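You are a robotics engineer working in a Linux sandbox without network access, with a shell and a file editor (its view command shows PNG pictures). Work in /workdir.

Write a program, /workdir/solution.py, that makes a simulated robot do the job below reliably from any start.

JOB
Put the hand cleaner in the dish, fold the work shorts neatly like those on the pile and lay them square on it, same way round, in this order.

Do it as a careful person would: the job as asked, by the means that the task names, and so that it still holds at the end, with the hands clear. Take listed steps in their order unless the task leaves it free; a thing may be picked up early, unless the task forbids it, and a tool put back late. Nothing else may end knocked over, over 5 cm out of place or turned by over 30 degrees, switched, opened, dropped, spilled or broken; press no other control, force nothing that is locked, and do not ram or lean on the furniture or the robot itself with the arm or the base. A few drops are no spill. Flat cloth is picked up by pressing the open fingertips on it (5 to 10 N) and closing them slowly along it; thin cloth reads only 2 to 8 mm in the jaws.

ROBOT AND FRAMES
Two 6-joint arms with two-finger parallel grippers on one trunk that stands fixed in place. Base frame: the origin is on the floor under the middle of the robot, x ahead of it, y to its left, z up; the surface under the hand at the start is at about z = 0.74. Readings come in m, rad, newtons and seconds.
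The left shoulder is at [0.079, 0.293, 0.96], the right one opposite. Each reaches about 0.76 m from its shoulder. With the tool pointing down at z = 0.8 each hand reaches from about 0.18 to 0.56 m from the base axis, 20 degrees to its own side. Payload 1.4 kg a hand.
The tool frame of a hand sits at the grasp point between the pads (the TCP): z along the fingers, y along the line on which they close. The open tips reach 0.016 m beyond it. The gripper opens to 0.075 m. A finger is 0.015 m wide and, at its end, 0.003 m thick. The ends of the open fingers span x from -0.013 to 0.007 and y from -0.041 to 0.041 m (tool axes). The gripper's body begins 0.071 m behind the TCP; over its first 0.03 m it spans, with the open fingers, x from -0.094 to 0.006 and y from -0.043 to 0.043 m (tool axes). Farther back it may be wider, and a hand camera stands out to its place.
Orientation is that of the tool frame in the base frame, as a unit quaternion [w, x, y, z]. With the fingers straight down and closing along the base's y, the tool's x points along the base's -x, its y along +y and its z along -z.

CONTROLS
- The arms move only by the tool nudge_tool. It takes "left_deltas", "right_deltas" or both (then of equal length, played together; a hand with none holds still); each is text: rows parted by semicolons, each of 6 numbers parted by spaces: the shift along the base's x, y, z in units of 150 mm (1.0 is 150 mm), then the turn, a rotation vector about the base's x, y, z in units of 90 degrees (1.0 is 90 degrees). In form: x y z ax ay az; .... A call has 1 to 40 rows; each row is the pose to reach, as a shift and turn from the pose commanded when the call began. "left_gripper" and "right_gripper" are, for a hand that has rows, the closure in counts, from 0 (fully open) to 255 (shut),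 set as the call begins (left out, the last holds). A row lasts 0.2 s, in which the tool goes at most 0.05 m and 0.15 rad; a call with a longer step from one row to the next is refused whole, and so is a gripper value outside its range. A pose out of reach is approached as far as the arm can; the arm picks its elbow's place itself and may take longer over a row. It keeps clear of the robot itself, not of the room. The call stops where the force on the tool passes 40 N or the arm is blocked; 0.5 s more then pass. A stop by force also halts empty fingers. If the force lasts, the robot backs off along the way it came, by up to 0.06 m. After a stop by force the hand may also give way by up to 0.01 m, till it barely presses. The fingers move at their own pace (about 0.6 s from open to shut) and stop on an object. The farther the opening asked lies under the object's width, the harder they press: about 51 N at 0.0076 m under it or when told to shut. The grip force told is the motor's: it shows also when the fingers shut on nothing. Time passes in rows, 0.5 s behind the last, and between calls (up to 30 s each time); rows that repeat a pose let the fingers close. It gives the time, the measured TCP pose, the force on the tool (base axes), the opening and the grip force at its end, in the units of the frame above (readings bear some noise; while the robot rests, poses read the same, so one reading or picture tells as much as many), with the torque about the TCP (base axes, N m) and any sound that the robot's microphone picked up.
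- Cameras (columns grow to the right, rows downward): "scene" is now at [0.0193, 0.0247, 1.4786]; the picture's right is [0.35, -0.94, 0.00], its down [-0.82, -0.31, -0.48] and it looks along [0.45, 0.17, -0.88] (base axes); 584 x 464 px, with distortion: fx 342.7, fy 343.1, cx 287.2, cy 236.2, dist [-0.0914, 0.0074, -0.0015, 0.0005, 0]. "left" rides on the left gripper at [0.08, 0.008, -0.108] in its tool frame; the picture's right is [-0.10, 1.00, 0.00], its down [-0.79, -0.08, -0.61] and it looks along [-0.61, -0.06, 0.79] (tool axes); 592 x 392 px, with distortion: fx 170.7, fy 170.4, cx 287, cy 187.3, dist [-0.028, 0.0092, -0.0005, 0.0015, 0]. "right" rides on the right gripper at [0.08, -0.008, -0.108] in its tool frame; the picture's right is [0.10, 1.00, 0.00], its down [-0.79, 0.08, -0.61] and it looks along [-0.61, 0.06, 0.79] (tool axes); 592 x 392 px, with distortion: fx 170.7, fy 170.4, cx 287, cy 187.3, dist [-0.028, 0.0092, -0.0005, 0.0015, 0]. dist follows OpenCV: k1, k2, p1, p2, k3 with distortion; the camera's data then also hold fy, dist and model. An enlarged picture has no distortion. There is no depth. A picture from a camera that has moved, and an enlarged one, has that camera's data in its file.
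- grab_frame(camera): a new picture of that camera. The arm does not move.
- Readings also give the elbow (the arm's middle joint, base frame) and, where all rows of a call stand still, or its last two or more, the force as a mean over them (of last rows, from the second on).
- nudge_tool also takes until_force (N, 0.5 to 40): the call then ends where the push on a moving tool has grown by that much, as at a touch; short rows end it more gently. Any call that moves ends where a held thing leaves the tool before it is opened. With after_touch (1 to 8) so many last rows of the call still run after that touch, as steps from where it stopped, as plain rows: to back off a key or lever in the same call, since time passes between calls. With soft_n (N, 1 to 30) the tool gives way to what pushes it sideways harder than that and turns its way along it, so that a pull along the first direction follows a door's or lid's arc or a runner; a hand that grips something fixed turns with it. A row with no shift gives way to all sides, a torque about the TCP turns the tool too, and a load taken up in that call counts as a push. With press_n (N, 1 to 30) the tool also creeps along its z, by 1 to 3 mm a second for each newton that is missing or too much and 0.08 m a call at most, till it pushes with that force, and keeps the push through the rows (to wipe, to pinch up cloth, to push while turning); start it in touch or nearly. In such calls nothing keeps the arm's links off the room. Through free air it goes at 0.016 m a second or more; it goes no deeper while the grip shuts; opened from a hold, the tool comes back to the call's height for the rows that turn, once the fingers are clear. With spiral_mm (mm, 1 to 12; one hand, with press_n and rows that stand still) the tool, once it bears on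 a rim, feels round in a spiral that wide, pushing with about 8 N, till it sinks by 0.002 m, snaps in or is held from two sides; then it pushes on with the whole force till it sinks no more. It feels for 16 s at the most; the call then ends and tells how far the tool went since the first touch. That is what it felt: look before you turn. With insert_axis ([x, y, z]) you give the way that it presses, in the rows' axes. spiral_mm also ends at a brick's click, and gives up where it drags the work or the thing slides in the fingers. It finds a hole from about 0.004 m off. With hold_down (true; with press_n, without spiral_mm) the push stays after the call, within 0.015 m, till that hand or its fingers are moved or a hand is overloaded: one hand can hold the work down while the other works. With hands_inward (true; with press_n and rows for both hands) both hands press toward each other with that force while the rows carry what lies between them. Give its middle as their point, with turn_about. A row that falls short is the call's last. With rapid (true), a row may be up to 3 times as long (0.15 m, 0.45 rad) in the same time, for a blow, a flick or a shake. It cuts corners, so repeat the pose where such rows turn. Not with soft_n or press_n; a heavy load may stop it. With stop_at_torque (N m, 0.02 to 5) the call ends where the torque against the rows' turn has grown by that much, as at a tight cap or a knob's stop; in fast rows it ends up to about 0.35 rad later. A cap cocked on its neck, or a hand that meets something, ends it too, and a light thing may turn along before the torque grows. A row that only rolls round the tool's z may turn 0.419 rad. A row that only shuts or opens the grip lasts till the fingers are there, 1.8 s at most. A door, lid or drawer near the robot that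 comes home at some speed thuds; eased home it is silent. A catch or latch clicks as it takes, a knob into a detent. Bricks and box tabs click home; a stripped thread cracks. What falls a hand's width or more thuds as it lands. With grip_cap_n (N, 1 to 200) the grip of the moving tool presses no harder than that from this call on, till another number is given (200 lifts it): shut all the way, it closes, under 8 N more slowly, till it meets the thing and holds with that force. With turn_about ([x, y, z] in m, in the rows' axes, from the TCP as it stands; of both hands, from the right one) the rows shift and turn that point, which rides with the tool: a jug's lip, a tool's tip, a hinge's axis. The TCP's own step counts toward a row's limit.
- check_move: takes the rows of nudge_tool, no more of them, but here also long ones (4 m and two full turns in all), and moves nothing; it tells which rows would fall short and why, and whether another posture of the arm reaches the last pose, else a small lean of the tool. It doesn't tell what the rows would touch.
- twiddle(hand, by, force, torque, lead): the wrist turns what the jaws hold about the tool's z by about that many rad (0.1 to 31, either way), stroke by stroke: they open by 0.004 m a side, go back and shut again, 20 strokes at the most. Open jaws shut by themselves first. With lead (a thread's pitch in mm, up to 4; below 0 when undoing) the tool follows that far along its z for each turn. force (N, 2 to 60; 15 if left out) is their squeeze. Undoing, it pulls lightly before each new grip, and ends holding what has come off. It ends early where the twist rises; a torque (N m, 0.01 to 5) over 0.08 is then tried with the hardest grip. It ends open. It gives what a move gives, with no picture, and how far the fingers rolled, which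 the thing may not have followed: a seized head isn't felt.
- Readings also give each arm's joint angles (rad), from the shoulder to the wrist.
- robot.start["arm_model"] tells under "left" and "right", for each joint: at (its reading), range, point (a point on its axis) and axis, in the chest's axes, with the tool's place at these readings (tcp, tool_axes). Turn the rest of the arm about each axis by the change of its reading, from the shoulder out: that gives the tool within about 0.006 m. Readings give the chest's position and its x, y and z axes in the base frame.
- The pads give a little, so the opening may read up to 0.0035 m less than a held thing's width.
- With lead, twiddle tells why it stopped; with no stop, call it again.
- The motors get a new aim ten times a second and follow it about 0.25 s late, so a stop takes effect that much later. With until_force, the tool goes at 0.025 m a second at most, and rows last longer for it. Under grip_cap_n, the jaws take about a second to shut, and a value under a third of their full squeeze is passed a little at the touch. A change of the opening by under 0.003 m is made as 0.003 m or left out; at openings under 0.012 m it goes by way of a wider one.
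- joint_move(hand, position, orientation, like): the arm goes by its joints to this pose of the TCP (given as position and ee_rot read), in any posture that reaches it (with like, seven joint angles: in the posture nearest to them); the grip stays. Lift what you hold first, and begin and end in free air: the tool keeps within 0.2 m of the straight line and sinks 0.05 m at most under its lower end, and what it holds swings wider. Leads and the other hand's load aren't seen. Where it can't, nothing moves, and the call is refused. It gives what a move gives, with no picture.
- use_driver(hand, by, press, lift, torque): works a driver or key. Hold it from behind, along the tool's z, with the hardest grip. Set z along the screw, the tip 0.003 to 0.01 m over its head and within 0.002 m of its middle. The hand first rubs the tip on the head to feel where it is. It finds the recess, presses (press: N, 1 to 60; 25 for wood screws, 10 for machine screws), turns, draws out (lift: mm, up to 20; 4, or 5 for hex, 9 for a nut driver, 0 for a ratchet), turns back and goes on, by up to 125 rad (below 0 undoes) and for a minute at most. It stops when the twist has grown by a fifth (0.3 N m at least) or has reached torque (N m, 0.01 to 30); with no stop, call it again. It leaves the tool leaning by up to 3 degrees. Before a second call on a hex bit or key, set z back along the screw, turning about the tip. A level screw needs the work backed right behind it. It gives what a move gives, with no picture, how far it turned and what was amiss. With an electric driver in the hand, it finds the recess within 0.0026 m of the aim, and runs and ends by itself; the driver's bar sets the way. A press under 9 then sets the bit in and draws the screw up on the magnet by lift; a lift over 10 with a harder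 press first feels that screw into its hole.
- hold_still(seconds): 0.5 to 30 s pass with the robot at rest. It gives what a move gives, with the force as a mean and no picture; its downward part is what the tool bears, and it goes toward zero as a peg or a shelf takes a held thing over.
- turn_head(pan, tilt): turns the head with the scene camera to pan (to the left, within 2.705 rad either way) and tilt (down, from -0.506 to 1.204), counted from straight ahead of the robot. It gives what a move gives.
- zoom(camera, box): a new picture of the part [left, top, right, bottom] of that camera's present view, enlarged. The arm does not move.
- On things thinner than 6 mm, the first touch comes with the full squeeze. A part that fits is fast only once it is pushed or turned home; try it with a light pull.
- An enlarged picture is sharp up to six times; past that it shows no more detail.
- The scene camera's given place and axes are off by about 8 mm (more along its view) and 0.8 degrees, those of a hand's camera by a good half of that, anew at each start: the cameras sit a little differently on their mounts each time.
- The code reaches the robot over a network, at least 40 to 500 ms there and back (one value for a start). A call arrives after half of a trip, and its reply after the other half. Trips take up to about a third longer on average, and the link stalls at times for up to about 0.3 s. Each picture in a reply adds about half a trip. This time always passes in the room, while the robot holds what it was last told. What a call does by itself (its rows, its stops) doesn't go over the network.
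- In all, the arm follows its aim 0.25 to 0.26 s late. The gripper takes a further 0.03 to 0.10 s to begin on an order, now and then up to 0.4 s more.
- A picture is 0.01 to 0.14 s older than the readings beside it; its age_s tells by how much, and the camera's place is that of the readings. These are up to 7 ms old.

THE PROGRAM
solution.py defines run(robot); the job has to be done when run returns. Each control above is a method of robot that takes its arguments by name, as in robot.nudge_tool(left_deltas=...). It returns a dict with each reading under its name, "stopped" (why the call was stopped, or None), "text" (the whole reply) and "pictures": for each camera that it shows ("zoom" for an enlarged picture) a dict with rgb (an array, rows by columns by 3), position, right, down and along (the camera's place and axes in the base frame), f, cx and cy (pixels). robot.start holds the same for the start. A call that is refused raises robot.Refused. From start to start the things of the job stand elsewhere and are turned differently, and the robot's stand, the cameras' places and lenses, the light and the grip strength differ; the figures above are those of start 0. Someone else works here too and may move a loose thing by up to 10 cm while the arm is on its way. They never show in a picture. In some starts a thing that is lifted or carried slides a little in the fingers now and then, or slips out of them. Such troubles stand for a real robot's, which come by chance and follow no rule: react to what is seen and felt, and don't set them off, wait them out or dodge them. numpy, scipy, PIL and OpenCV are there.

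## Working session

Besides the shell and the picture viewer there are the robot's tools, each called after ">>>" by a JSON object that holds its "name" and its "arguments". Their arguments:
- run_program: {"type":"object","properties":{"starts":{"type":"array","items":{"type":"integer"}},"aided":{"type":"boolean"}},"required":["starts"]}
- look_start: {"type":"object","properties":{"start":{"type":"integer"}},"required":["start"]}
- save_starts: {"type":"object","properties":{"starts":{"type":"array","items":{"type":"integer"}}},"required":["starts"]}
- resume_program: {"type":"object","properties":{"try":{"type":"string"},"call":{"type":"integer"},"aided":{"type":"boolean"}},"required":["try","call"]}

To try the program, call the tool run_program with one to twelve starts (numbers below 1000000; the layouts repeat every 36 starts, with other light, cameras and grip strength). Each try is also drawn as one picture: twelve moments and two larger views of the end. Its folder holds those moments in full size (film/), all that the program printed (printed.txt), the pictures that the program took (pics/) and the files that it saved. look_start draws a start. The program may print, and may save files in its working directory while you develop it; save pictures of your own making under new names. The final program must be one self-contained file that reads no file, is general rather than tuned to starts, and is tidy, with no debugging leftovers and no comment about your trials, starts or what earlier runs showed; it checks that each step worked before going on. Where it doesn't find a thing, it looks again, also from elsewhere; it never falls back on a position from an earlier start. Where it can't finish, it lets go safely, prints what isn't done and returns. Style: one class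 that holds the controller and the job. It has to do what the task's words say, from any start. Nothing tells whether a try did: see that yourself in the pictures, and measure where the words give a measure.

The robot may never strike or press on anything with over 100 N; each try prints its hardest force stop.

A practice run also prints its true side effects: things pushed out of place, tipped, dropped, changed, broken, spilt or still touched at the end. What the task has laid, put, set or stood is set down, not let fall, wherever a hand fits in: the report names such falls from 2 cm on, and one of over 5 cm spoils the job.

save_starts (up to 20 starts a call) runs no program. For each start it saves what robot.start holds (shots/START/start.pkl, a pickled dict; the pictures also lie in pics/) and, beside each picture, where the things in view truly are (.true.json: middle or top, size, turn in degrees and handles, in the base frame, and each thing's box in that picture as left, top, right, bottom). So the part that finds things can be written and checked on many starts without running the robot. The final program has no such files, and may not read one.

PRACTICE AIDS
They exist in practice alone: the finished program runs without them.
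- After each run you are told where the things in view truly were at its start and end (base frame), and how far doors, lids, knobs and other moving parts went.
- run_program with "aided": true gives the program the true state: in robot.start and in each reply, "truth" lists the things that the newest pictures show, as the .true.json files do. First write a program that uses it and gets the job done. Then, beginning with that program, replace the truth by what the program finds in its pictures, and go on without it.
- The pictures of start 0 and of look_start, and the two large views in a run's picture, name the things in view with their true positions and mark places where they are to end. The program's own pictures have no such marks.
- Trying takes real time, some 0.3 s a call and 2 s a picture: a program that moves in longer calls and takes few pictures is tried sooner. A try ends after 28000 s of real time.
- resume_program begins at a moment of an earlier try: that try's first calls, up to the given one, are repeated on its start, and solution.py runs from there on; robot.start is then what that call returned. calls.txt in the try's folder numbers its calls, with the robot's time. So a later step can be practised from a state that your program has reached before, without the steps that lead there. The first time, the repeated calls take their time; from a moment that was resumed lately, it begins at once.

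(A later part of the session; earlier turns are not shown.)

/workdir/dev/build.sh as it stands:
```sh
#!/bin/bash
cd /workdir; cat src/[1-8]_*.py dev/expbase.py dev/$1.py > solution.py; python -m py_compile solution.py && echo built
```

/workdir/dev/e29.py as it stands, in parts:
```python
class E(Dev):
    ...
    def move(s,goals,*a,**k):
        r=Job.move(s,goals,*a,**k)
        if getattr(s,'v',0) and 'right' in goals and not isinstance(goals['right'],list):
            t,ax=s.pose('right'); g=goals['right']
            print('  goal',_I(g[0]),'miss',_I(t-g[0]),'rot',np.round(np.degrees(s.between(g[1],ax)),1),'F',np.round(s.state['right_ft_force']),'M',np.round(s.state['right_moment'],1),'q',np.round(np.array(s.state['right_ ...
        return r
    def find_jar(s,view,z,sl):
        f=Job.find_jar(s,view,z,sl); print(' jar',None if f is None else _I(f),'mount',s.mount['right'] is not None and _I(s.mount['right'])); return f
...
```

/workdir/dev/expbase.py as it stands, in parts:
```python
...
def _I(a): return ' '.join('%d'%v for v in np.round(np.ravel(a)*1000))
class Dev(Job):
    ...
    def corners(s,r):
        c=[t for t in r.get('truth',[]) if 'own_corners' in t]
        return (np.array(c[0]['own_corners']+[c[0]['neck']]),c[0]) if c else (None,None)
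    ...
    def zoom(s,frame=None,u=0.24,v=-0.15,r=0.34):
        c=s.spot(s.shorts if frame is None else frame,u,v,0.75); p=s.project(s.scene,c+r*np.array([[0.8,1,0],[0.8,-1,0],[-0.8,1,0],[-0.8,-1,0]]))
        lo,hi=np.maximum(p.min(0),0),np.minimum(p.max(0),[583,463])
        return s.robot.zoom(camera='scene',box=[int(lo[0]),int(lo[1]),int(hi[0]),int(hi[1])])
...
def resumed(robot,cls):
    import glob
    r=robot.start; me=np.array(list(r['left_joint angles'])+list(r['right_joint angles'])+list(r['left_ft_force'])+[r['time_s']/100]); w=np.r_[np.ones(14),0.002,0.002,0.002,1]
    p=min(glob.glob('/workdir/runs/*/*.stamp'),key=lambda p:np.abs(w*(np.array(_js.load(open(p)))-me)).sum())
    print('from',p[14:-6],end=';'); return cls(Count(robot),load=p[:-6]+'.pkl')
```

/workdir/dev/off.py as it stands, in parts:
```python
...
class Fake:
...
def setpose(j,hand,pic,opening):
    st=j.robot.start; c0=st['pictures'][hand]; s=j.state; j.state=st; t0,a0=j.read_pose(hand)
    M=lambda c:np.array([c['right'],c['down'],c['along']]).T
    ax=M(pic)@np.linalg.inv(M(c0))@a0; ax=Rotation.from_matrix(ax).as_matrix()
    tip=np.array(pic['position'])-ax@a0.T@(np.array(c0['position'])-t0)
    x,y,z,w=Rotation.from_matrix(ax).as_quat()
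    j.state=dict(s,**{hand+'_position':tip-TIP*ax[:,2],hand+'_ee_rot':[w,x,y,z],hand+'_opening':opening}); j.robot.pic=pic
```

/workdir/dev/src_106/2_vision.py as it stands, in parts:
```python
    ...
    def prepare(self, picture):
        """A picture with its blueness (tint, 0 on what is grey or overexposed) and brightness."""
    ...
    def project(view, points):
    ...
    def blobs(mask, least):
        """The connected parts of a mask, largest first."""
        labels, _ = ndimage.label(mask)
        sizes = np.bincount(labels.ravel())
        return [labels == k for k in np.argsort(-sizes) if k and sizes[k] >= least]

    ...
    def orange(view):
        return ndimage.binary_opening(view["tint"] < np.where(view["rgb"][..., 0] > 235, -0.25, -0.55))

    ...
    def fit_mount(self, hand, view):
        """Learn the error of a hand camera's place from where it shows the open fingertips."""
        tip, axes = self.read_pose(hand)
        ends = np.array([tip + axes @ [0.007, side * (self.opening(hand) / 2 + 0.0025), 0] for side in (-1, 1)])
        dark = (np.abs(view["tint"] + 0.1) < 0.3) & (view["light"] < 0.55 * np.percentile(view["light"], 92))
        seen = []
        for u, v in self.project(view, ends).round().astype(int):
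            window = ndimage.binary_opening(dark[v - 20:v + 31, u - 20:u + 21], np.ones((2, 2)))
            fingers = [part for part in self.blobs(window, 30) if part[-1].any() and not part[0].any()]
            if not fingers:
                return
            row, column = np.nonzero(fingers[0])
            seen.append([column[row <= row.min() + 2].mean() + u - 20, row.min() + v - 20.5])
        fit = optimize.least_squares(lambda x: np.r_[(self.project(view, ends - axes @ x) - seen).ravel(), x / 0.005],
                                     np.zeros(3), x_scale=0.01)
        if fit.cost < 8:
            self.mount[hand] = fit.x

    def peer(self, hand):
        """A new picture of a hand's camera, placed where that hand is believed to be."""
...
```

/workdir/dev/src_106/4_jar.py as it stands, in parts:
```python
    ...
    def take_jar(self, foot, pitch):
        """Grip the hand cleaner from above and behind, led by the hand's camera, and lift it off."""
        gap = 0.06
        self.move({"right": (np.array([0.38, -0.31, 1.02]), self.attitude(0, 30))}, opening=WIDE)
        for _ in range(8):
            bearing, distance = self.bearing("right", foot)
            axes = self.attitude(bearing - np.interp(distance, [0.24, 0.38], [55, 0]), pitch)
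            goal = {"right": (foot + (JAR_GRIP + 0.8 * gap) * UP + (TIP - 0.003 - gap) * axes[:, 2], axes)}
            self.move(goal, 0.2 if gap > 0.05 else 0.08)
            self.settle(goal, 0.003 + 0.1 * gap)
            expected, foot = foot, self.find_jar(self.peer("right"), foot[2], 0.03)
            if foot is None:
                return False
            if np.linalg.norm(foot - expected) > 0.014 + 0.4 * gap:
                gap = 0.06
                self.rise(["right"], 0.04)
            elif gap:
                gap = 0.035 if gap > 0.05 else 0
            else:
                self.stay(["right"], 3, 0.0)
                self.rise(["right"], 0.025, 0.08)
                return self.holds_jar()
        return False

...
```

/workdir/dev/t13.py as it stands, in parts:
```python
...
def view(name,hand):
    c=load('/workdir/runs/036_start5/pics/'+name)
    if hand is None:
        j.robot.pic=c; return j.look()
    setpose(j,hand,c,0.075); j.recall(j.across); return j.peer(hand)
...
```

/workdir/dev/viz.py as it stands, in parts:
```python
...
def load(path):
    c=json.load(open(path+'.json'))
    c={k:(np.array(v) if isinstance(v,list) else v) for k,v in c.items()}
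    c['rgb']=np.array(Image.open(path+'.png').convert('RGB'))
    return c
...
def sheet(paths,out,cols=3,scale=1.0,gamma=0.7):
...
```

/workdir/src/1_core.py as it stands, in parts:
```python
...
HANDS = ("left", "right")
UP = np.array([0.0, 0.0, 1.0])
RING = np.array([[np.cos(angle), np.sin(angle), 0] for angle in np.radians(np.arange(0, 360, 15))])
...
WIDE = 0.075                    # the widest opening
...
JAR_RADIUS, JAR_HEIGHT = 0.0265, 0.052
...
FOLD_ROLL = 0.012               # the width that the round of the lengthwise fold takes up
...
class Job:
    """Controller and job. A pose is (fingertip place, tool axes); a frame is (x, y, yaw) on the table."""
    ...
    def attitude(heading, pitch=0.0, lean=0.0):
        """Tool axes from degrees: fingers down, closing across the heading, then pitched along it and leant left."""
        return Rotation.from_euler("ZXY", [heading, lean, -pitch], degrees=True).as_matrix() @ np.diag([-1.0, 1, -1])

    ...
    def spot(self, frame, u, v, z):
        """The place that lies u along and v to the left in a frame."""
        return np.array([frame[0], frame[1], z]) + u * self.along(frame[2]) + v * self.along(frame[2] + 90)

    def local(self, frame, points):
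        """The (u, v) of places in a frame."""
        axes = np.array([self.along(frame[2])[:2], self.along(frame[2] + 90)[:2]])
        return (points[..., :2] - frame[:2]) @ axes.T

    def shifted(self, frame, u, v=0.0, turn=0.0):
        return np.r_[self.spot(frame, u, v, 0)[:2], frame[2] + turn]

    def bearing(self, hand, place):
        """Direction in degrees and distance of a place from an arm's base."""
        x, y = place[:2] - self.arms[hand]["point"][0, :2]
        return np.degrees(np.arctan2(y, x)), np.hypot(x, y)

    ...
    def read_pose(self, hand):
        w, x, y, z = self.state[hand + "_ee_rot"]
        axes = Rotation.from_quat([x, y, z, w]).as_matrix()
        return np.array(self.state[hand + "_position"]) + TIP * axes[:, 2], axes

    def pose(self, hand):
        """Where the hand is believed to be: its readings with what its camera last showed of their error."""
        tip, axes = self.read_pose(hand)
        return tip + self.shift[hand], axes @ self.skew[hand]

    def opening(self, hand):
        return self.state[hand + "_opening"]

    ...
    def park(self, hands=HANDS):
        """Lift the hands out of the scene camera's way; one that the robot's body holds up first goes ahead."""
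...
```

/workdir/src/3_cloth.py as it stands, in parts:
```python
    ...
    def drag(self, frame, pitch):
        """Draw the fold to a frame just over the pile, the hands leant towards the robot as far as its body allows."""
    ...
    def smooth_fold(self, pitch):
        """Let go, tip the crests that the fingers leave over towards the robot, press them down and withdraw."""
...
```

>>> {"name": "run_program", "arguments": {"starts": [61], "aided": true}}

```text
start 61: the program ran to its end; ended at 19 s after 16 calls; force stops 0; side effects: hand cleaner is still touched; picture: runs/108_start61/film.png
truly, at the start (base frame, m): hand cleaner middle [0.41, -0.282, 0.798], turned -88.0 degrees; dish top [0.719, -0.133, 0.744], turned -68.0 degrees; blue work shorts middle [0.518, 0.19, 0.743], its own corners (two of the hem, then the upper outer ends) [[0.264, 0.494, 0.746], [0.297, -0.139, 0.746], [0.77, 0.004, 0.747], [0.749, 0.396, 0.751]], the middle of its top edge [0.76, 0.202, 0.742], 100% lying open; folded blue shorts middle [0.416, -0.326, 0.764], turned -86.0 degrees; folded blue shorts middle [0.397, -0.327, 0.748], turned -89.0 degrees
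truly, at the end (base frame, m): hand cleaner middle [0.398, -0.281, 0.808], turned -87.0 degrees; dish top [0.719, -0.133, 0.744], turned -68.0 degrees; blue work shorts middle [0.518, 0.19, 0.743], its own corners (two of the hem, then the upper outer ends) [[0.264, 0.494, 0.746], [0.297, -0.139, 0.746], [0.77, 0.004, 0.747], [0.749, 0.396, 0.751]], the middle of its top edge [0.76, 0.202, 0.742], 100% lying open; folded blue shorts middle [0.416, -0.326, 0.764], turned -86.0 degrees; folded blue shorts middle [0.397, -0.327, 0.748], turned -89.0 degrees; dish middle [0.719, -0.133, 0.75], turned -68.0 degrees
[('hand cleaner', [0.41, -0.282, 0.798])]
 jar 419 -282 772 mount False
take 419 -282 772 50
  goal 380 -310 1020 miss 5 -3 13 rot [-0.1 -2.5 -1. ] F [-3.  0. -3.] M [-0.  -0.1 -0.1] q [-0.04 -0.16  1.76  0.97  1.56 -0.02]
  goal 384 -279 886 miss -1 1 4 rot [0.2 0.6 0.9] F [ 0. -1.  3.] M [-0.   0.2  0.1] q [ 0.14 -0.32  2.62 -0.01  1.73  0.14]
 jar 423 -276 765 mount False
  goal 406 -276 844 miss 0 1 -5 rot [-0.1  0.2 -0.7] F [3. 2. 2.] M [ 0.  -0.1 -0.1] q [ 0.14 -0.04  2.67 -0.35  1.72  0.12]
 jar 422 -280 767 mount False
  goal 432 -281 795 miss -8 2 -5 rot [-0.1  0.7  0.2] F [-2. -0.  4.] M [-0.1  0.1  0. ] q [ 0.11  0.25  2.66 -0.62  1.7   0.11]
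  goal 432 -281 795 miss 4 1 4 rot [ 0.2 -0.7  0.1] F [-3. -0. -1.] M [ 0.  -0.2 -0. ] q [ 0.1   0.25  2.62 -0.61  1.7   0.11]
  goal 432 -281 795 miss 4 0 3 rot [-0.  -0.6  0. ] F [1. 0. 0.] M [ 0. -0. -0.] q [ 0.1   0.25  2.63 -0.61  1.7   0.11]
  goal 432 -281 795 miss 3 0 2 rot [ 0.  -0.5 -0.1] F [2. 0. 1.] M [-0.  0. -0.] q [ 0.1   0.25  2.63 -0.61  1.7   0.11]
  goal 432 -281 795 miss -3 -1 -2 rot [-0.   0.4 -0.1] F [1. 0. 2.] M [-0. -0. -0.] q [ 0.1   0.26  2.64 -0.61  1.7   0.11]
 jar 423 -282 769 mount False
  goal 429 -282 817 miss -13 -2 -15 rot [-0.2  2.8 -0.2] F [-1.  1. -4.] M [ 0.  -0.1 -0. ] q [ 0.1   0.16  2.64 -0.46  1.7   0.11]
-> True 0.0523
```

```bash
cd /workdir/dev; cat ../runs/108_start61/pics/016_right.json; cat off.py; python - <<'E'
import sys,glob,cv2,numpy as np,os
ims=[]
for d in sorted(glob.glob('/workdir/runs/107_start*')):
    ps=sorted(glob.glob(d+'/pics/*_right.png'))[3:5]
    for p in ps:
        im=cv2.imread(p)[40:280,170:420]
        im=(255*(im/255.)**0.7).astype(np.uint8); cv2.putText(im,d[-2:]+' '+p[-13:-10],(4,16),0,0.6,(0,0,255),2); ims.append(im)
cv2.imwrite('/workdir/pics/a.png',np.vstack([np.hstack(ims[i:i+4]) for i in range(0,20,4)]))
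E
```

```text
{"position": [0.2833, -0.2794, 0.8119], "right": [0.0046, 0.9971, -0.0762], "down": [0.047, 0.0759, 0.996], "along": [0.9989, -0.0082, -0.0465], "f": 170.7, "cx": 287.0, "cy": 187.3, "fy": 170.4, "dist": [-0.028, 0.0092, -0.0005, 0.0015, 0], "model": "radial", "age_s": 0.051}import sys,glob,json,pickle,time; sys.path.insert(0,'/workdir/dev')
from viz import load,sheet,Image
exec(''.join(open(p).read() for p in sorted(glob.glob('/workdir/src/[1-9]_*.py'))))
class Fake:
    def __init__(s,st): s.start=pickle.load(open('/workdir/shots/%d/start.pkl'%(st%36),'rb')); s.pic=None
    def grab_frame(s,camera): return {'pictures':{camera:s.pic}}
def truth(st): return json.load(open('/workdir/shots/%d/pics/000_scene.true.json'%(st%36)))['things']
def setpose(j,hand,pic,opening):
    st=j.robot.start; c0=st['pictures'][hand]; s=j.state; j.state=st; t0,a0=j.read_pose(hand)
    M=lambda c:np.array([c['right'],c['down'],c['along']]).T
    ax=M(pic)@np.linalg.inv(M(c0))@a0; ax=Rotation.from_matrix(ax).as_matrix()
    tip=np.array(pic['position'])-ax@a0.T@(np.array(c0['position'])-t0)
    x,y,z,w=Rotation.from_matrix(ax).as_quat()
    j.state=dict(s,**{hand+'_position':tip-TIP*ax[:,2],hand+'_ee_rot':[w,x,y,z],hand+'_opening':opening}); j.robot.pic=pic
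```

View /workdir/pics/a.png

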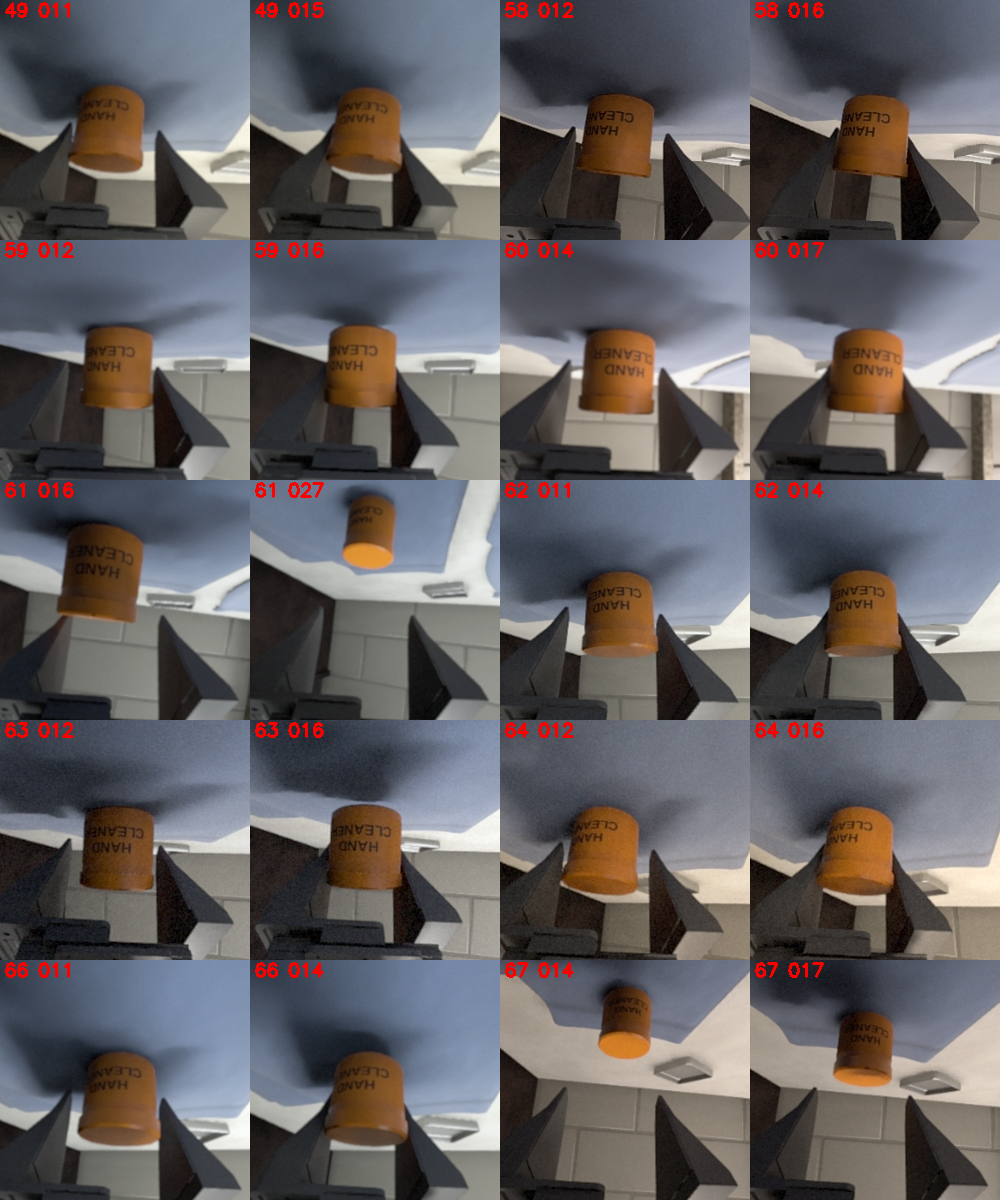

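```bash
cd /workdir/dev; cat > t53.py <<'E'
from off import *
j=Job(Fake(61)); ims=[]
for n in ['006','009','016','027','030','037','051','054']:
    v=j.prepare(load('/workdir/runs/107_start61/pics/%s_right'%n)); m=j.orange(v); f=j.find_jar(v,0.769,0.03); f2=j.find_jar(v,0.769,10)
    im=(255*(v['rgb']/255.)**0.7).astype(np.uint8); im=cv2.resize(im,None,fx=3,fy=3,interpolation=cv2.INTER_NEAREST)
    cs,_=cv2.findContours(cv2.resize(m.astype(np.uint8),None,fx=3,fy=3,interpolation=cv2.INTER_NEAREST),cv2.RETR_LIST,cv2.CHAIN_APPROX_NONE); cv2.drawContours(im,cs,-1,(0,255,0),1)
    for p in j.project(v,f+np.r_[JAR_RADIUS*RING,JAR_RADIUS*RING+JAR_HEIGHT*UP]): cv2.circle(im,(int(p[0]*3+1),int(p[1]*3+1)),2,(255,0,0),-1)
    print(n,np.round(f*1000),np.round(f2*1000),np.round(v['position']*1000))
    ims.append(im[120:660,690:1080])
sheet(ims,'/workdir/pics/a.png',4,1.0)
E
python t53.py
```

```text
006 [ 423. -276.  765.] [ 423. -276.  765.] [ 236. -274.  909.]
009 [ 421. -278.  767.] [ 421. -278.  767.] [ 260. -270.  868.]
016 [ 416. -279.  765.] [ 416. -279.  765.] [ 292. -269.  822.]
027 [ 365. -259.  764.] [ 365. -259.  764.] [ 188. -200.  908.]
030 [ 364. -261.  766.] [ 364. -261.  766.] [ 211. -205.  869.]
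037 [ 358. -259.  764.] [ 358. -259.  764.] [ 244. -213.  822.]
051 [ 394. -214.  765.] [ 394. -214.  765.] [ 210. -222.  906.]
054 [ 392. -218.  766.] [ 392. -218.  766.] [ 231. -218.  868.]
```

View /workdir/pics/a.png

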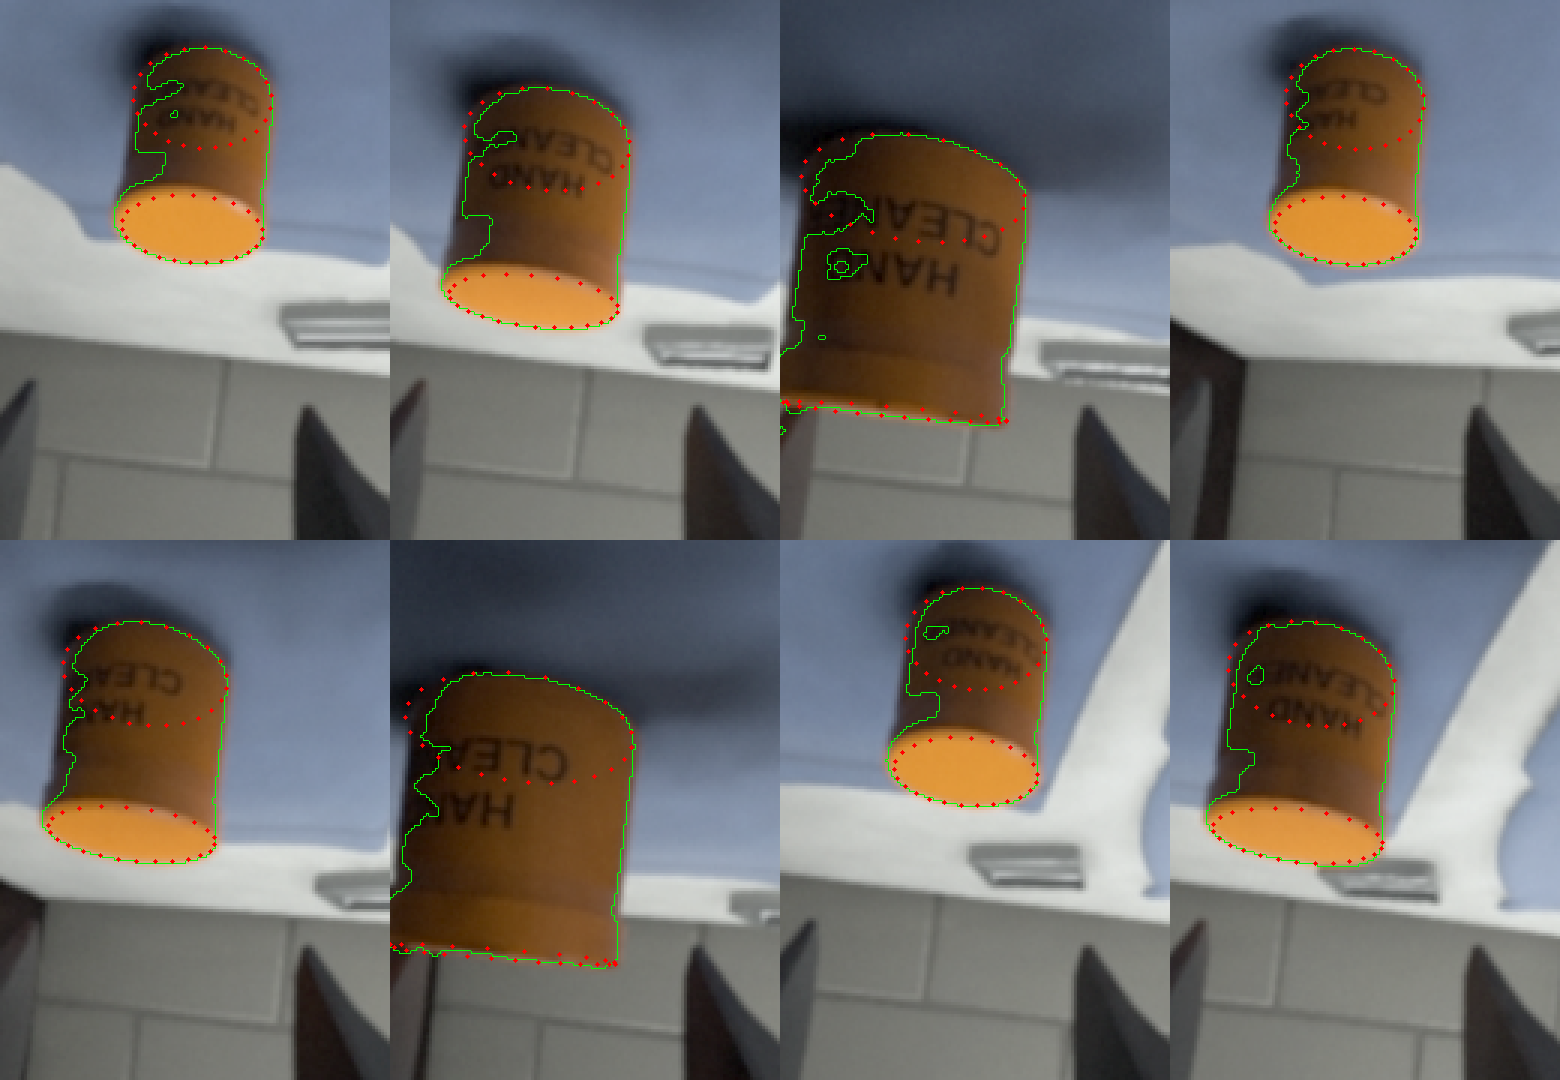

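```bash
cd /workdir; cat runs/107_start61/pics/016_right.json; echo; cat runs/107_start61/pics/037_right.json; echo; cat runs/107_start61/pics/009_right.json
```

```text
{"position": [0.292, -0.2689, 0.8222], "right": [-0.0259, 0.9967, -0.0766], "down": [-0.009, 0.0763, 0.997], "along": [0.9996, 0.0264, 0.0071], "f": 170.7, "cx": 287.0, "cy": 187.3, "fy": 170.4, "dist": [-0.028, 0.0092, -0.0005, 0.0015, 0], "model": "radial", "age_s": 0.025}
{"position": [0.2438, -0.2132, 0.8215], "right": [0.2624, 0.9623, -0.073], "down": [0.0191, 0.0705, 0.9973], "along": [0.9648, -0.263, 0.0001], "f": 170.7, "cx": 287.0, "cy": 187.3, "fy": 170.4, "dist": [-0.028, 0.0092, -0.0005, 0.0015, 0], "model": "radial", "age_s": 0.032}
{"position": [0.2601, -0.2705, 0.8679], "right": [-0.0326, 0.9965, -0.0765], "down": [0.0347, 0.0775, 0.9964], "along": [0.9989, 0.0298, -0.0372], "f": 170.7, "cx": 287.0, "cy": 187.3, "fy": 170.4, "dist": [-0.028, 0.0092, -0.0005, 0.0015, 0], "model": "radial", "age_s": 0.021}
```

```bash
cd /workdir/dev; python - <<'E'
import pickle,glob,numpy as np
for p in sorted(glob.glob('/workdir/runs/1*/jar.pkl')):
    m=pickle.load(open(p,'rb'))['mount']; print(p[14:-8],[None if v is None else np.round(v*1000).astype(int).tolist() for v in m.values()])
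E
```

```text
101_start37 [[-1, 0, 5], [4, -1, -2]]
101_start43 [[4, 3, -2], [7, -4, 2]]
101_start44 [[9, -7, 2], [8, -2, 5]]
101_start45 [[3, 0, 6], [4, 4, 4]]
101_start49 [[0, -3, 8], [6, 2, -5]]
101_start51 [[4, 4, 1], [1, 0, -1]]
101_start58 [[1, -6, 5], [3, -2, 4]]
101_start65 [[-1, -5, 10], [4, 3, 1]]
107_start49 [[0, -3, 8], [6, 2, -5]]
107_start58 [[1, -6, 5], [3, -2, 4]]
107_start59 [[0, 1, 11], [2, 5, -1]]
107_start60 [[-1, -4, 3], [0, 1, 1]]
107_start61 [[2, -1, 1], [-6, 11, -7]]
107_start62 [[-1, -2, 0], [3, 3, 2]]
107_start63 [[-1, 1, 9], [-1, 2, -6]]
107_start64 [[8, 1, -4], [3, 9, -1]]
107_start66 [[8, 3, 5], [7, 0, 6]]
107_start67 [[4, -2, 1], [5, 4, 4]]
```

```bash
cd /workdir/dev; cat > t54.py <<'E'
from off import *
import os
ims=[]
def trial(j,hand,pic,tag):
    setpose(j,hand,pic,0.0751); j.mount[hand]=None; v=j.prepare(pic); j.fit_mount(hand,v); m=j.mount[hand]
    tip,axes=j.read_pose(hand); ends=np.array([tip + axes @ [0.007, side * (0.0751 / 2 + 0.0025), 0] for side in (-1, 1)])
    im=(255*(v['rgb']/255.)**0.7).astype(np.uint8); im=cv2.resize(im,None,fx=2,fy=2)
    for p in j.project(v,ends): cv2.circle(im,(int(p[0]*2),int(p[1]*2)),2,(0,255,0),-1)
    if m is not None:
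        for p in j.project(v,ends-axes@m): cv2.circle(im,(int(p[0]*2),int(p[1]*2)),2,(255,0,0),-1)
    im=im[240:460,400:780].copy(); cv2.putText(im,'%s %s'%(tag,None if m is None else np.round(m*1000).astype(int)),(4,14),0,0.5,(255,255,0),1); ims.append(im)
j=Job(Fake(61))
for r in ('107','108'):
  for p in sorted(glob.glob('/workdir/runs/%s_start61/pics/*_right.png'%r))[:8]:
    trial(j,'right',load(p[:-4]),r+' '+p[-13:-10])
sheet(ims,'/workdir/pics/a.png',4,1.0)
E
python t54.py
```

```text
(no output)
```

View /workdir/pics/a.png

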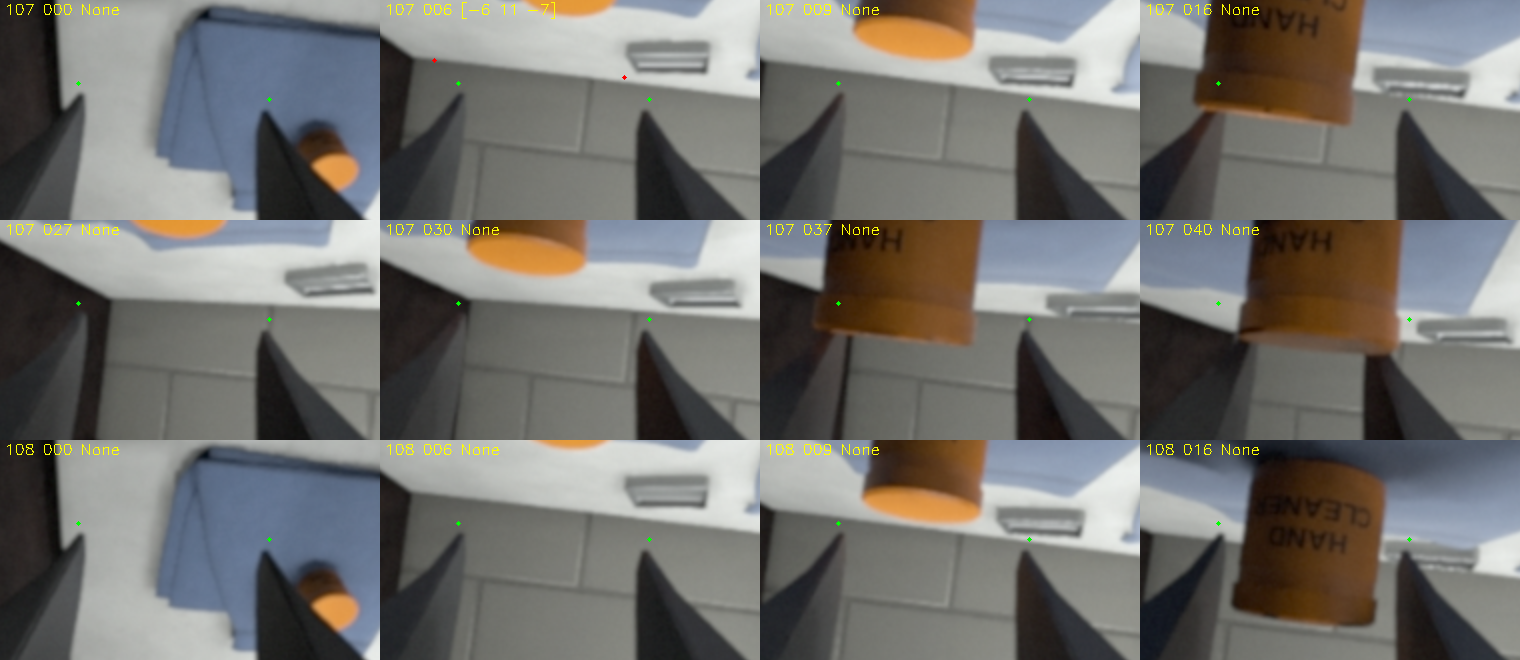

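```bash
cd /workdir/dev; cat > t55.py <<'E'
from off import *
import os
class J(Job):
    TH=0.4; OFF=20.5
    def fit2(self, hand, view):
        tip, axes = self.read_pose(hand)
        ends = np.array([tip + axes @ [0.007, side * (self.opening(hand) / 2 + 0.0025), 0] for side in (-1, 1)])
        light = np.log(view["light"] + 10)
        narrow = ndimage.binary_opening(ndimage.grey_closing(light, (1, 25)) - light > self.TH, np.ones((2, 2)))
        seen = []
        for u, v in self.project(view, ends).round().astype(int):
            fingers = [part for part in self.blobs(narrow[v - 20:v + 31, u - 20:u + 21], 80) if not part[0].any()]
            if not fingers:
                return
            row, column = np.nonzero(fingers[0])
            seen.append([column[row <= row.min() + 2].mean() + u - 20, row.min() + v - self.OFF])
        fit = optimize.least_squares(lambda x: np.r_[(self.project(view, ends - axes @ x) - seen).ravel(), x / 0.005],
                                     np.zeros(3), x_scale=0.01)
        self.cost=fit.cost; self.res=np.abs(fit.fun[:4]).max()
        if fit.cost < 8: return fit.x
if __name__=='__main__':
    R=[]
    for st in list(range(36))+list(range(100,180)):
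        f=Fake(0); f.start=pickle.load(open('/workdir/shots/%d/start.pkl'%st,'rb')); j=J(f)
        for h in HANDS:
            a=j.mount[h]; b=j.fit2(h,j.prepare(f.start['pictures'][h]))
            R.append((st,h,a,b))
    for h in HANDS:
        A=[r for r in R if r[1]==h]; print(h,'old ok',sum(r[2] is not None for r in A),'new ok',sum(r[3] is not None for r in A),len(A))
        D=np.array([r[3]-r[2] for r in A if r[2] is not None and r[3] is not None])*1000; print(' diff mean',D.mean(0).round(1),'sd',D.std(0).round(1))
        B=np.array([r[3] for r in A if r[3] is not None])*1000; print(' new mean',B.mean(0).round(1),B.std(0).round(1))
        for r in A:
            if r[3] is None or (r[2] is not None and np.abs(r[3]-r[2]).max()>0.003): print('  ',r[0],*[None if x is None else (x*1000).round() for x in r[2:]])
E
python t55.py
```

```text
left old ok 116 new ok 116 116
 diff mean [-0.9  0.3 -3.6] sd [0.5 0.3 1.4]
 new mean [ 1.7  0.4 -0.9] [4.  3.  3.8]
   0 [-2.  2.  4.] [-3.  2.  0.]
   1 [ 7. -2. -2.] [ 6. -2. -6.]
   2 [ 8.  1. -1.] [ 7.  2. -5.]
   3 [ 3.  2. -1.] [ 2.  3. -4.]
   4 [ 9. -2.  4.] [ 9. -2. -3.]
   5 [ 2.  4. -0.] [ 1.  4. -3.]
   6 [3. 6. 5.] [2. 6. 1.]
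   7 [3. 1. 7.] [2. 1. 2.]
   8 [ 7. -2.  5.] [ 6. -1.  0.]
   9 [3. 0. 2.] [ 3.  0. -3.]
   15 [ 4. -1.  4.] [ 3. -1.  1.]
   17 [-4. -2. 10.] [-5. -2.  5.]
   18 [3. 2. 1.] [ 2.  2. -5.]
   19 [-4. -1.  0.] [-5. -1. -3.]
   20 [ 7. -1. -2.] [ 5. -1. -6.]
   21 [-3.  1.  6.] [-4.  1.  2.]
   23 [1. 4. 0.] [ 1.  4. -4.]
   24 [ 4. -3.  4.] [ 3. -2.  0.]
   25 [-1. -3.  3.] [-1. -3. -1.]
   26 [-3.  1.  8.] [-4.  2.  4.]
   27 [ 8.  2. -1.] [ 7.  3. -5.]
   29 [ 2. -3.  4.] [ 1. -3. -0.]
   30 [4. 8. 9.] [2. 9. 2.]
   31 [ 9. -4.  1.] [ 8. -4. -5.]
   32 [ 6. -3.  2.] [ 6. -3. -2.]
   33 [ 4.  5. -0.] [ 3.  5. -4.]
   34 [-1. -2.  5.] [-2. -2.  1.]
   35 [ 2. -2.  3.] [ 1. -1. -2.]
   100 [-2.  0.  1.] [-3.  1. -3.]
   102 [3. 2. 1.] [ 2.  2. -3.]
   105 [ 1. -0.  3.] [ 1. -0. -1.]
   106 [ 6. -0. -4.] [ 5. -0. -8.]
   107 [-1.  4.  6.] [-2.  5.  1.]
   108 [10. -3. -1.] [10. -3. -4.]
   109 [10.  3. -2.] [ 8.  3. -5.]
   110 [13. -1. -2.] [11. -1. -9.]
   111 [-0.  1.  1.] [-1.  2. -5.]
   112 [ 2. -1.  5.] [ 1. -1. -1.]
   113 [ 6. -4.  6.] [ 5. -4.  3.]
   114 [3. 5. 7.] [2. 6. 4.]
   115 [-0.  4.  5.] [-1.  4.  1.]
   121 [7. 4. 7.] [5. 4. 2.]
   122 [ 2. -1.  3.] [ 0. -0. -2.]
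   123 [-7. -6.  5.] [-9. -6.  1.]
   125 [-2.  1.  6.] [-3.  1.  3.]
   126 [-2. -3.  2.] [-2. -2. -1.]
   127 [5. 3. 5.] [ 4.  3. -0.]
   128 [7. 2. 4.] [6. 3. 1.]
   129 [ 2. -2.  5.] [ 0. -1.  1.]
   130 [-2.  1.  3.] [-2.  1. -1.]
   131 [-0.  3.  3.] [-0.  3. -0.]
   133 [ 7. -2.  7.] [ 5. -1.  2.]
   134 [7. 0. 5.] [ 6.  1. -1.]
   135 [2. 2. 3.] [ 1.  2. -0.]
   136 [-1.  0. 11.] [-2.  1.  6.]
   137 [-4. -4.  2.] [-5. -4. -2.]
   138 [8. 2. 0.] [ 7.  3. -5.]
   140 [ 1. -5.  0.] [-0. -4. -5.]
   143 [ 3. -0.  6.] [2. 0. 3.]
   145 [10. -1. -5.] [ 9. -1. -9.]
   147 [ 9. -4. -7.] [  8.  -3. -12.]
   149 [ 2. -3. 10.] [ 0. -2.  6.]
   150 [4. 3. 4.] [ 3.  4. -0.]
   151 [1. 0. 3.] [-0.  1. -1.]
   153 [ 1. -4.  2.] [-0. -4. -2.]
   154 [-0. -1. -3.] [-1. -1. -8.]
   155 [13. -1.  6.] [12. -0.  3.]
   157 [-1.  5.  5.] [-1.  5. -1.]
   158 [ 6. -0.  2.] [ 5.  0. -1.]
   159 [3. 2. 4.] [ 2.  2. -2.]
   163 [ 1.  2. 10.] [-1.  3.  7.]
   164 [ 2. -4.  5.] [ 1. -4.  1.]
   165 [ 6. -1.  3.] [ 4. -0. -1.]
   166 [ 0. -2.  4.] [-1. -2.  0.]
   169 [7. 4. 2.] [ 6.  5. -2.]
   171 [6. 4. 2.] [ 5.  5. -2.]
   172 [ 1. -2.  2.] [-0. -2. -1.]
   173 [4. 0. 5.] [ 3.  1. -0.]
   174 [2. 3. 7.] [1. 4. 2.]
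   177 [ 6. -1.  2.] [ 6. -1. -3.]
   178 [-4. -3.  6.] [-4. -3.  3.]
   179 [-2.  3. -1.] [-3.  3. -5.]
right old ok 94 new ok 97 116
 diff mean [-1.5  0.1 -1.2] sd [0.7 0.3 1.3]
 new mean [ 2.2  0.8 -1.1] [3.7 3.1 4.4]
   11 None None
   17 None None
   25 None None
   27 None None
   30 None None
   33 None None
   102 [ 2.  1. -0.] [ 0.  2. -4.]
   106 None None
   111 None None
   116 None None
   119 None None
   120 None None
   123 [3. 2. 7.] [2. 2. 4.]
   126 None None
   132 None None
   134 [ 3.  2. -6.] [  2.   3. -10.]
   145 [ 5. -2. -5.] [ 2. -2. -6.]
   147 [ 8.  2. -3.] [ 6.  2. -7.]
   148 None None
   150 None None
   154 None None
   156 None None
   161 None None
   168 None None
   172 [-3. -3. -1.] [ 0. -1. -8.]
```

```bash
cd /workdir/dev; cat > t55.py <<'E'
from off import *
import os,re
class J(Job):
    TH=0.35
    def fit2(self, hand, view):
        tip, axes = self.read_pose(hand)
        ends = np.array([tip + axes @ [0.007, side * (self.opening(hand) / 2 + 0.0025), 0] for side in (-1, 1)])
        light = view["light"] + 10
        dark = (np.abs(view["tint"] + 0.1) < 0.3) & (view["light"] < 0.55 * np.percentile(view["light"], 92))
        narrow = ndimage.binary_opening(dark & (light < 0.7 * ndimage.grey_closing(light, (1, 25))), np.ones((2, 2)))
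        seen = []
        for u, v in self.project(view, ends).round().astype(int):
            fingers = [part for part in self.blobs(narrow[v - 20:v + 31, u - 20:u + 21], 80) if not part[0].any()]
            if not fingers:
                return
            row, column = np.nonzero(fingers[0])
            seen.append([column[row <= row.min() + 2].mean() + u - 20, row.min() + v - 20.5])
        fit = optimize.least_squares(lambda x: np.r_[(self.project(view, ends - axes @ x) - seen).ravel(), x / 0.005],
                                     np.zeros(3), x_scale=0.01)
        self.cost=fit.cost; self.res=np.abs(fit.fun[:4]).max()
        if fit.cost < 8: return fit.x
if __name__=='__main__':
    R=[]
    for st in list(range(36))+list(range(100,180)):
        f=Fake(0); f.start=pickle.load(open('/workdir/shots/%d/start.pkl'%st,'rb')); j=J(f)
        for h in HANDS:
            a=j.mount[h]; b=j.fit2(h,j.prepare(f.start['pictures'][h]))
            R.append((st,h,a,b))
    for h in HANDS:
        A=[r for r in R if r[1]==h]; print(h,'old ok',sum(r[2] is not None for r in A),'new ok',sum(r[3] is not None for r in A),len(A))
        D=np.array([r[3]-r[2] for r in A if r[2] is not None and r[3] is not None])*1000; print(' diff mean',D.mean(0).round(1),'sd',D.std(0).round(1))
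        for r in A:
            if (r[2] is not None and (r[3] is None or np.abs(r[3]-r[2]).max()>0.003)): print('  ',r[0],*[None if x is None else (x*1000).round() for x in r[2:]])
    seen=set()
    for d in sorted(glob.glob('/workdir/runs/*_start*'))[::-1]:
        st=int(d.split('start')[-1].split('_')[0]); ps=sorted(glob.glob(d+'/pics/*_right.png'))
        if st in seen or len(ps)<5 or not os.path.exists(d+'/jar.pkl'): continue
        seen.add(st); j=J(Fake(st)); out=[]
        for p in ps[:4]:
            pic=load(p[:-4]); setpose(j,'right',pic,0.0751); m=j.fit2('right',j.prepare(pic)); out.append('%14s'%('-' if m is None else ' '.join('%d'%x for x in np.round(m*1000))))
        print(st,*out)
E
python t55.py
```

```text
left old ok 116 new ok 115 116
 diff mean [ 0. -0. -0.] sd [0.1 0.  0.1]
   155 [13. -1.  6.] None
right old ok 94 new ok 97 116
 diff mean [-0.   0.   0.1] sd [0.1 0.1 0.2]
67          4 4 4         9 0 -8         8 0 -1          3 4 3
66          7 0 6          5 0 4          5 0 4              -
64         3 9 -1              -         2 8 -2          3 9 0
63              -              -              -              -
62              -          5 3 0         5 3 -1          7 3 2
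61              -          5 1 0          5 1 0              -
60          0 2 1        -1 2 -2        -1 2 -2         2 1 -1
59         2 5 -1              -              -              -
58         5 -2 1       9 -7 -11        8 -5 -7         5 -2 1
49         5 3 -5              -         4 2 -6          7 3 1
65          4 3 2       9 -3 -10              -              -
51         2 0 -1              -         1 1 -2          2 2 4
45          4 4 4              -              -              -
44         8 -3 5         6 -2 2         6 -2 3         8 -3 6
43         7 -4 2              -         6 -4 1        11 -4 1
37        5 -2 -1       9 -6 -12        8 -5 -7              -
47              -         6 4 -6         6 3 -6         6 4 -6
42         4 5 -6              -              -              -
38         6 0 -9              -              -              -
36              -          1 2 2              -          1 2 4
32          2 1 0          1 1 0          2 1 0          2 2 4
26              -       13 -1 -7       13 -1 -7       15 -1 -4
21        3 -2 -2        2 -2 -2        4 -3 -1         4 -3 3
20         0 3 11         4 -1 0              -         2 3 11
16         2 -1 5         0 -1 2              -         3 -2 3
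14        2 10 -1        1 10 -1        1 10 -1         2 10 2
3        4 -4 -3        3 -4 -5        3 -4 -5        4 -4 -4
24         -5 1 6         -7 2 5         -6 1 5         -6 1 4
17              -          3 0 1         3 -1 0         6 -1 4
5          1 6 0          1 6 0          2 6 0          1 6 2
4        9 -3 -1        8 -3 -2        8 -3 -2        8 -3 -2
35         7 -4 1        6 -4 -1        6 -4 -1         6 -4 0
12          1 4 1          0 4 1          0 4 1          0 5 1
34        11 2 -7              -              -         11 4 1
29          8 3 4       11 -1 -6              -          9 3 4
28          1 0 7              -        -3 -1 7              -
10        6 -3 -8        3 -3 -9        4 -3 -8        4 -3 -9
25              -              -          3 0 2          3 0 2
0         0 -3 0        -1 -3 0        -8 -6 9         0 -3 0
```

```bash
cd /workdir; python - <<'E'
p='src/2_vision.py'; s=open(p).read()
old='''            fingers = [part for part in self.blobs(window, 30) if part[-1].any() and not part[0].any()]
            if not fingers:
                return
            row, column = np.nonzero(fingers[0])
'''
new='''            parts = [np.nonzero(part) for part in self.blobs(window, 30) if part[-1].any() and not part[0].any()]
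            wedges = [(row, column) for row, column in parts if np.ptp(column[row <= row.min() + 8]) < 14]
            if not wedges:
                return
            row, column = wedges[0]
'''
assert old in s; open(p,'w').write(s.replace(old,new))
p='src/4_jar.py'; s=open(p).read()
old='''        self.move({"right": (np.array([0.38, -0.31, 1.02]), self.attitude(0, 30))}, opening=WIDE)
'''
new=old+'''        if self.mount["right"] is None:     # the fingertips show best over the flat shorts
            self.move({"right": (np.array([0.38, -0.1, 0.95]), self.attitude(30))})
            self.peer("right")
'''
assert old in s; open(p,'w').write(s.replace(old,new))
E
cd dev; python - <<'E'
s=open('t55.py').read()
a=s.index('    def fit2'); b=s.index("if __name__")
s=s[:a]+'''    def fit2(self,hand,view):
        self.mount[hand]=None; self.fit_mount(hand,view); return self.mount[hand]
'''+s[b:]
open('t56.py','w').write(s)
E
python t56.py
```

```text
left old ok 116 new ok 116 116
 diff mean [0. 0. 0.] sd [0. 0. 0.]
right old ok 91 new ok 91 116
 diff mean [0. 0. 0.] sd [0. 0. 0.]
67          4 4 4              -              -              -
66          7 0 6          5 0 4          5 0 4              -
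64         3 9 -1              -              -          3 9 0
63              -              -              -              -
62              -          5 3 0         5 3 -1          7 3 2
61              -              -              -              -
60          0 2 1              -              -              -
59         2 5 -1              -              -              -
58         5 -2 1              -              -              -
49         5 2 -6              -         4 2 -6              -
65          4 3 2              -              -          5 2 5
51         2 0 -1              -         1 1 -2         2 0 -1
45          4 4 4              -              -              -
44         8 -3 5         6 -2 2         6 -2 3         8 -3 6
43         7 -4 2              -              -              -
37        5 -2 -3              -              -              -
47              -              -              -              -
42         4 5 -6              -              -              -
38         6 0 -9              -              -              -
36              -              -              -              -
32          2 1 0          1 1 0         2 1 -2              -
26              -              -       13 -1 -7       15 -1 -4
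21        3 -2 -2        2 -2 -2              -              -
20         0 3 11              -              -         2 3 11
16         2 -1 5              -              -         3 -2 3
14        2 10 -1        1 10 -1         1 10 0         2 10 2
3        4 -4 -4              -              -        3 -4 -4
24              -              -              -              -
17              -          3 0 1         3 -1 0              -
5          1 6 0          0 7 0              -          2 6 2
4        9 -3 -1              -              -              -
35         7 -4 1              -              -              -
12          1 4 1          0 4 0          0 4 0          0 5 1
34              -              -              -              -
29          8 3 4              -              -              -
28          1 0 7              -              -              -
10        6 -3 -8              -              -              -
25              -              -              -              -
0         1 -3 0              -              -         0 -3 0
```

```bash
cd /workdir; grep -h -o "RESULT.*" runs/107_start*/printed.txt; cat > dev/e30.py <<'E'

class E(Dev):
    def save(s,n): pass
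    def tr(s,tag):
        P,t=s.corners(s.zoom(s.pile,0.15,-0.16,0.28)); L=s.local(s.pf,P)
        print('\n %-8s'%tag,'hands',_I(s.local(s.pf,np.array([s.pose(h)[0] for h in HANDS]))),'hems',_I(L[0]),'/',_I(L[1]),'waist',_I(L[2]),'neck',_I(L[4]),end='')
    def go(s):
        target = s.shifted(s.pile, 0, FOLD_ROLL - s.crease - 0.006)
        reach = s.bearing("left", s.spot(target, 0.05, s.grips["left"][1], 0))[1]
        pitch = np.interp(reach, [0.46, 0.6], [15, 36])
        s.tr('draped')
        f=s.shifted(target,0.075); s.drag(f,pitch); s.tr('75')
        f=s.shifted(target,0.058); s.drag(f,pitch); s.tr('58')
        f=s.shifted(f,0,-0.012); s.drag(f,pitch); s.tr('aside-12')
        f=s.shifted(f,-0.008); s.drag(f,pitch); s.tr('pull 8')
        f=s.shifted(f,0,0,-3); s.drag(f,pitch); s.tr('turn-3')
        f=s.shifted(f,-0.008); s.drag(f,pitch); s.tr('pull 8')
        s.smooth_fold(pitch); s.park(); s.tr('end')
def run(robot):
    resumed(robot,E).go()
E
dev/build.sh e30
```

```text
RESULT hems 188 -275 / 203 -289 waists 260 -189 / 265 -186 neck 267 2 top 0.8 m 212 dif 103
RESULT hems 186 -304 / 210 -299 waists 268 -179 / 274 -174 neck 258 12 top 0.801 m 211 dif 124
RESULT hems 183 -309 / 204 -303 waists 272 -172 / 276 -168 neck 259 20 top 0.797 m 207 dif 136
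RESULT hems 201 -319 / 214 -312 waists 272 -191 / 283 -174 neck 270 5 top 0.8 m 208 dif 139
RESULT hems 204 -309 / 239 -283 waists 274 -171 / 282 -157 neck 256 24 top 0.796 m 221 dif 126
RESULT hems 164 -317 / 197 -301 waists 273 -172 / 281 -174 neck 270 17 top 0.797 m 200 dif 127
RESULT hems 178 -303 / 195 -309 waists 250 -192 / 271 -186 neck 262 -1 top 0.8 m 205 dif 123
RESULT hems 188 -313 / 192 -325 waists 261 -181 / 275 -189 neck 269 5 top 0.799 m 201 dif 136
RESULT hems 183 -318 / 206 -307 waists 273 -181 / 273 -188 neck 273 7 top 0.799 m 209 dif 119
RESULT hems 134 -294 / 163 -304 waists 263 -187 / 271 -190 neck 278 2 top 0.799 m 188 dif 114
built
```

>>> {"name": "resume_program", "arguments": {"try": "107_start59", "call": 88, "aided": true}}

```text
start 59: the program ran to its end; ended at 176 s after 43 calls; force stops 0; side effects: none; picture: runs/109_start59/film.png
truly, at the start (base frame, m): hand cleaner middle [0.368, -0.318, 0.798], turned -90.0 degrees; dish top [0.708, -0.249, 0.744], turned -85.0 degrees; blue work shorts middle [0.468, 0.19, 0.743], its own corners (two of the hem, then the upper outer ends) [[0.214, 0.494, 0.746], [0.247, -0.139, 0.746], [0.72, 0.004, 0.747], [0.699, 0.397, 0.751]], the middle of its top edge [0.71, 0.202, 0.742], 100% lying open; folded blue shorts middle [0.372, -0.361, 0.764], turned -88.0 degrees; folded blue shorts middle [0.353, -0.364, 0.748], turned -91.0 degrees
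truly, at the end (base frame, m): hand cleaner middle [0.713, -0.254, 0.77], turned -54.0 degrees; dish top [0.708, -0.249, 0.744], turned -85.0 degrees; blue work shorts middle [0.348, -0.348, 0.781], its own corners (two of the hem, then the upper outer ends) [[0.412, -0.523, 0.762], [0.438, -0.521, 0.774], [0.504, -0.38, 0.776], [0.499, -0.383, 0.795]], the middle of its top edge [0.478, -0.194, 0.789], 32% lying open; folded blue shorts middle [0.372, -0.361, 0.764], turned -88.0 degrees
from 107_start59/draped;
 draped   hands 112 -39 96 -249 hems 182 -306 / 229 -310 waist 302 -182 neck 305 6
 75       hands 90 -37 83 -244 hems 182 -306 / 229 -310 waist 302 -174 neck 292 12
 58       hands 75 -34 69 -242 hems 182 -306 / 224 -306 waist 294 -167 neck 275 19
 aside-12 hands 71 -48 68 -255 hems 182 -307 / 226 -307 waist 290 -165 neck 261 20
 pull 8   hands 66 -50 63 -256 hems 182 -307 / 224 -310 waist 288 -168 neck 259 18
 turn-3   hands 61 -48 49 -255 hems 173 -316 / 207 -317 waist 277 -178 neck 256 9
 pull 8   hands 57 -47 42 -255 hems 172 -321 / 199 -320 waist 270 -183 neck 253 5
 end      hands 192 550 169 -147 hems 173 -321 / 199 -320 waist 270 -182 neck 251 5
```

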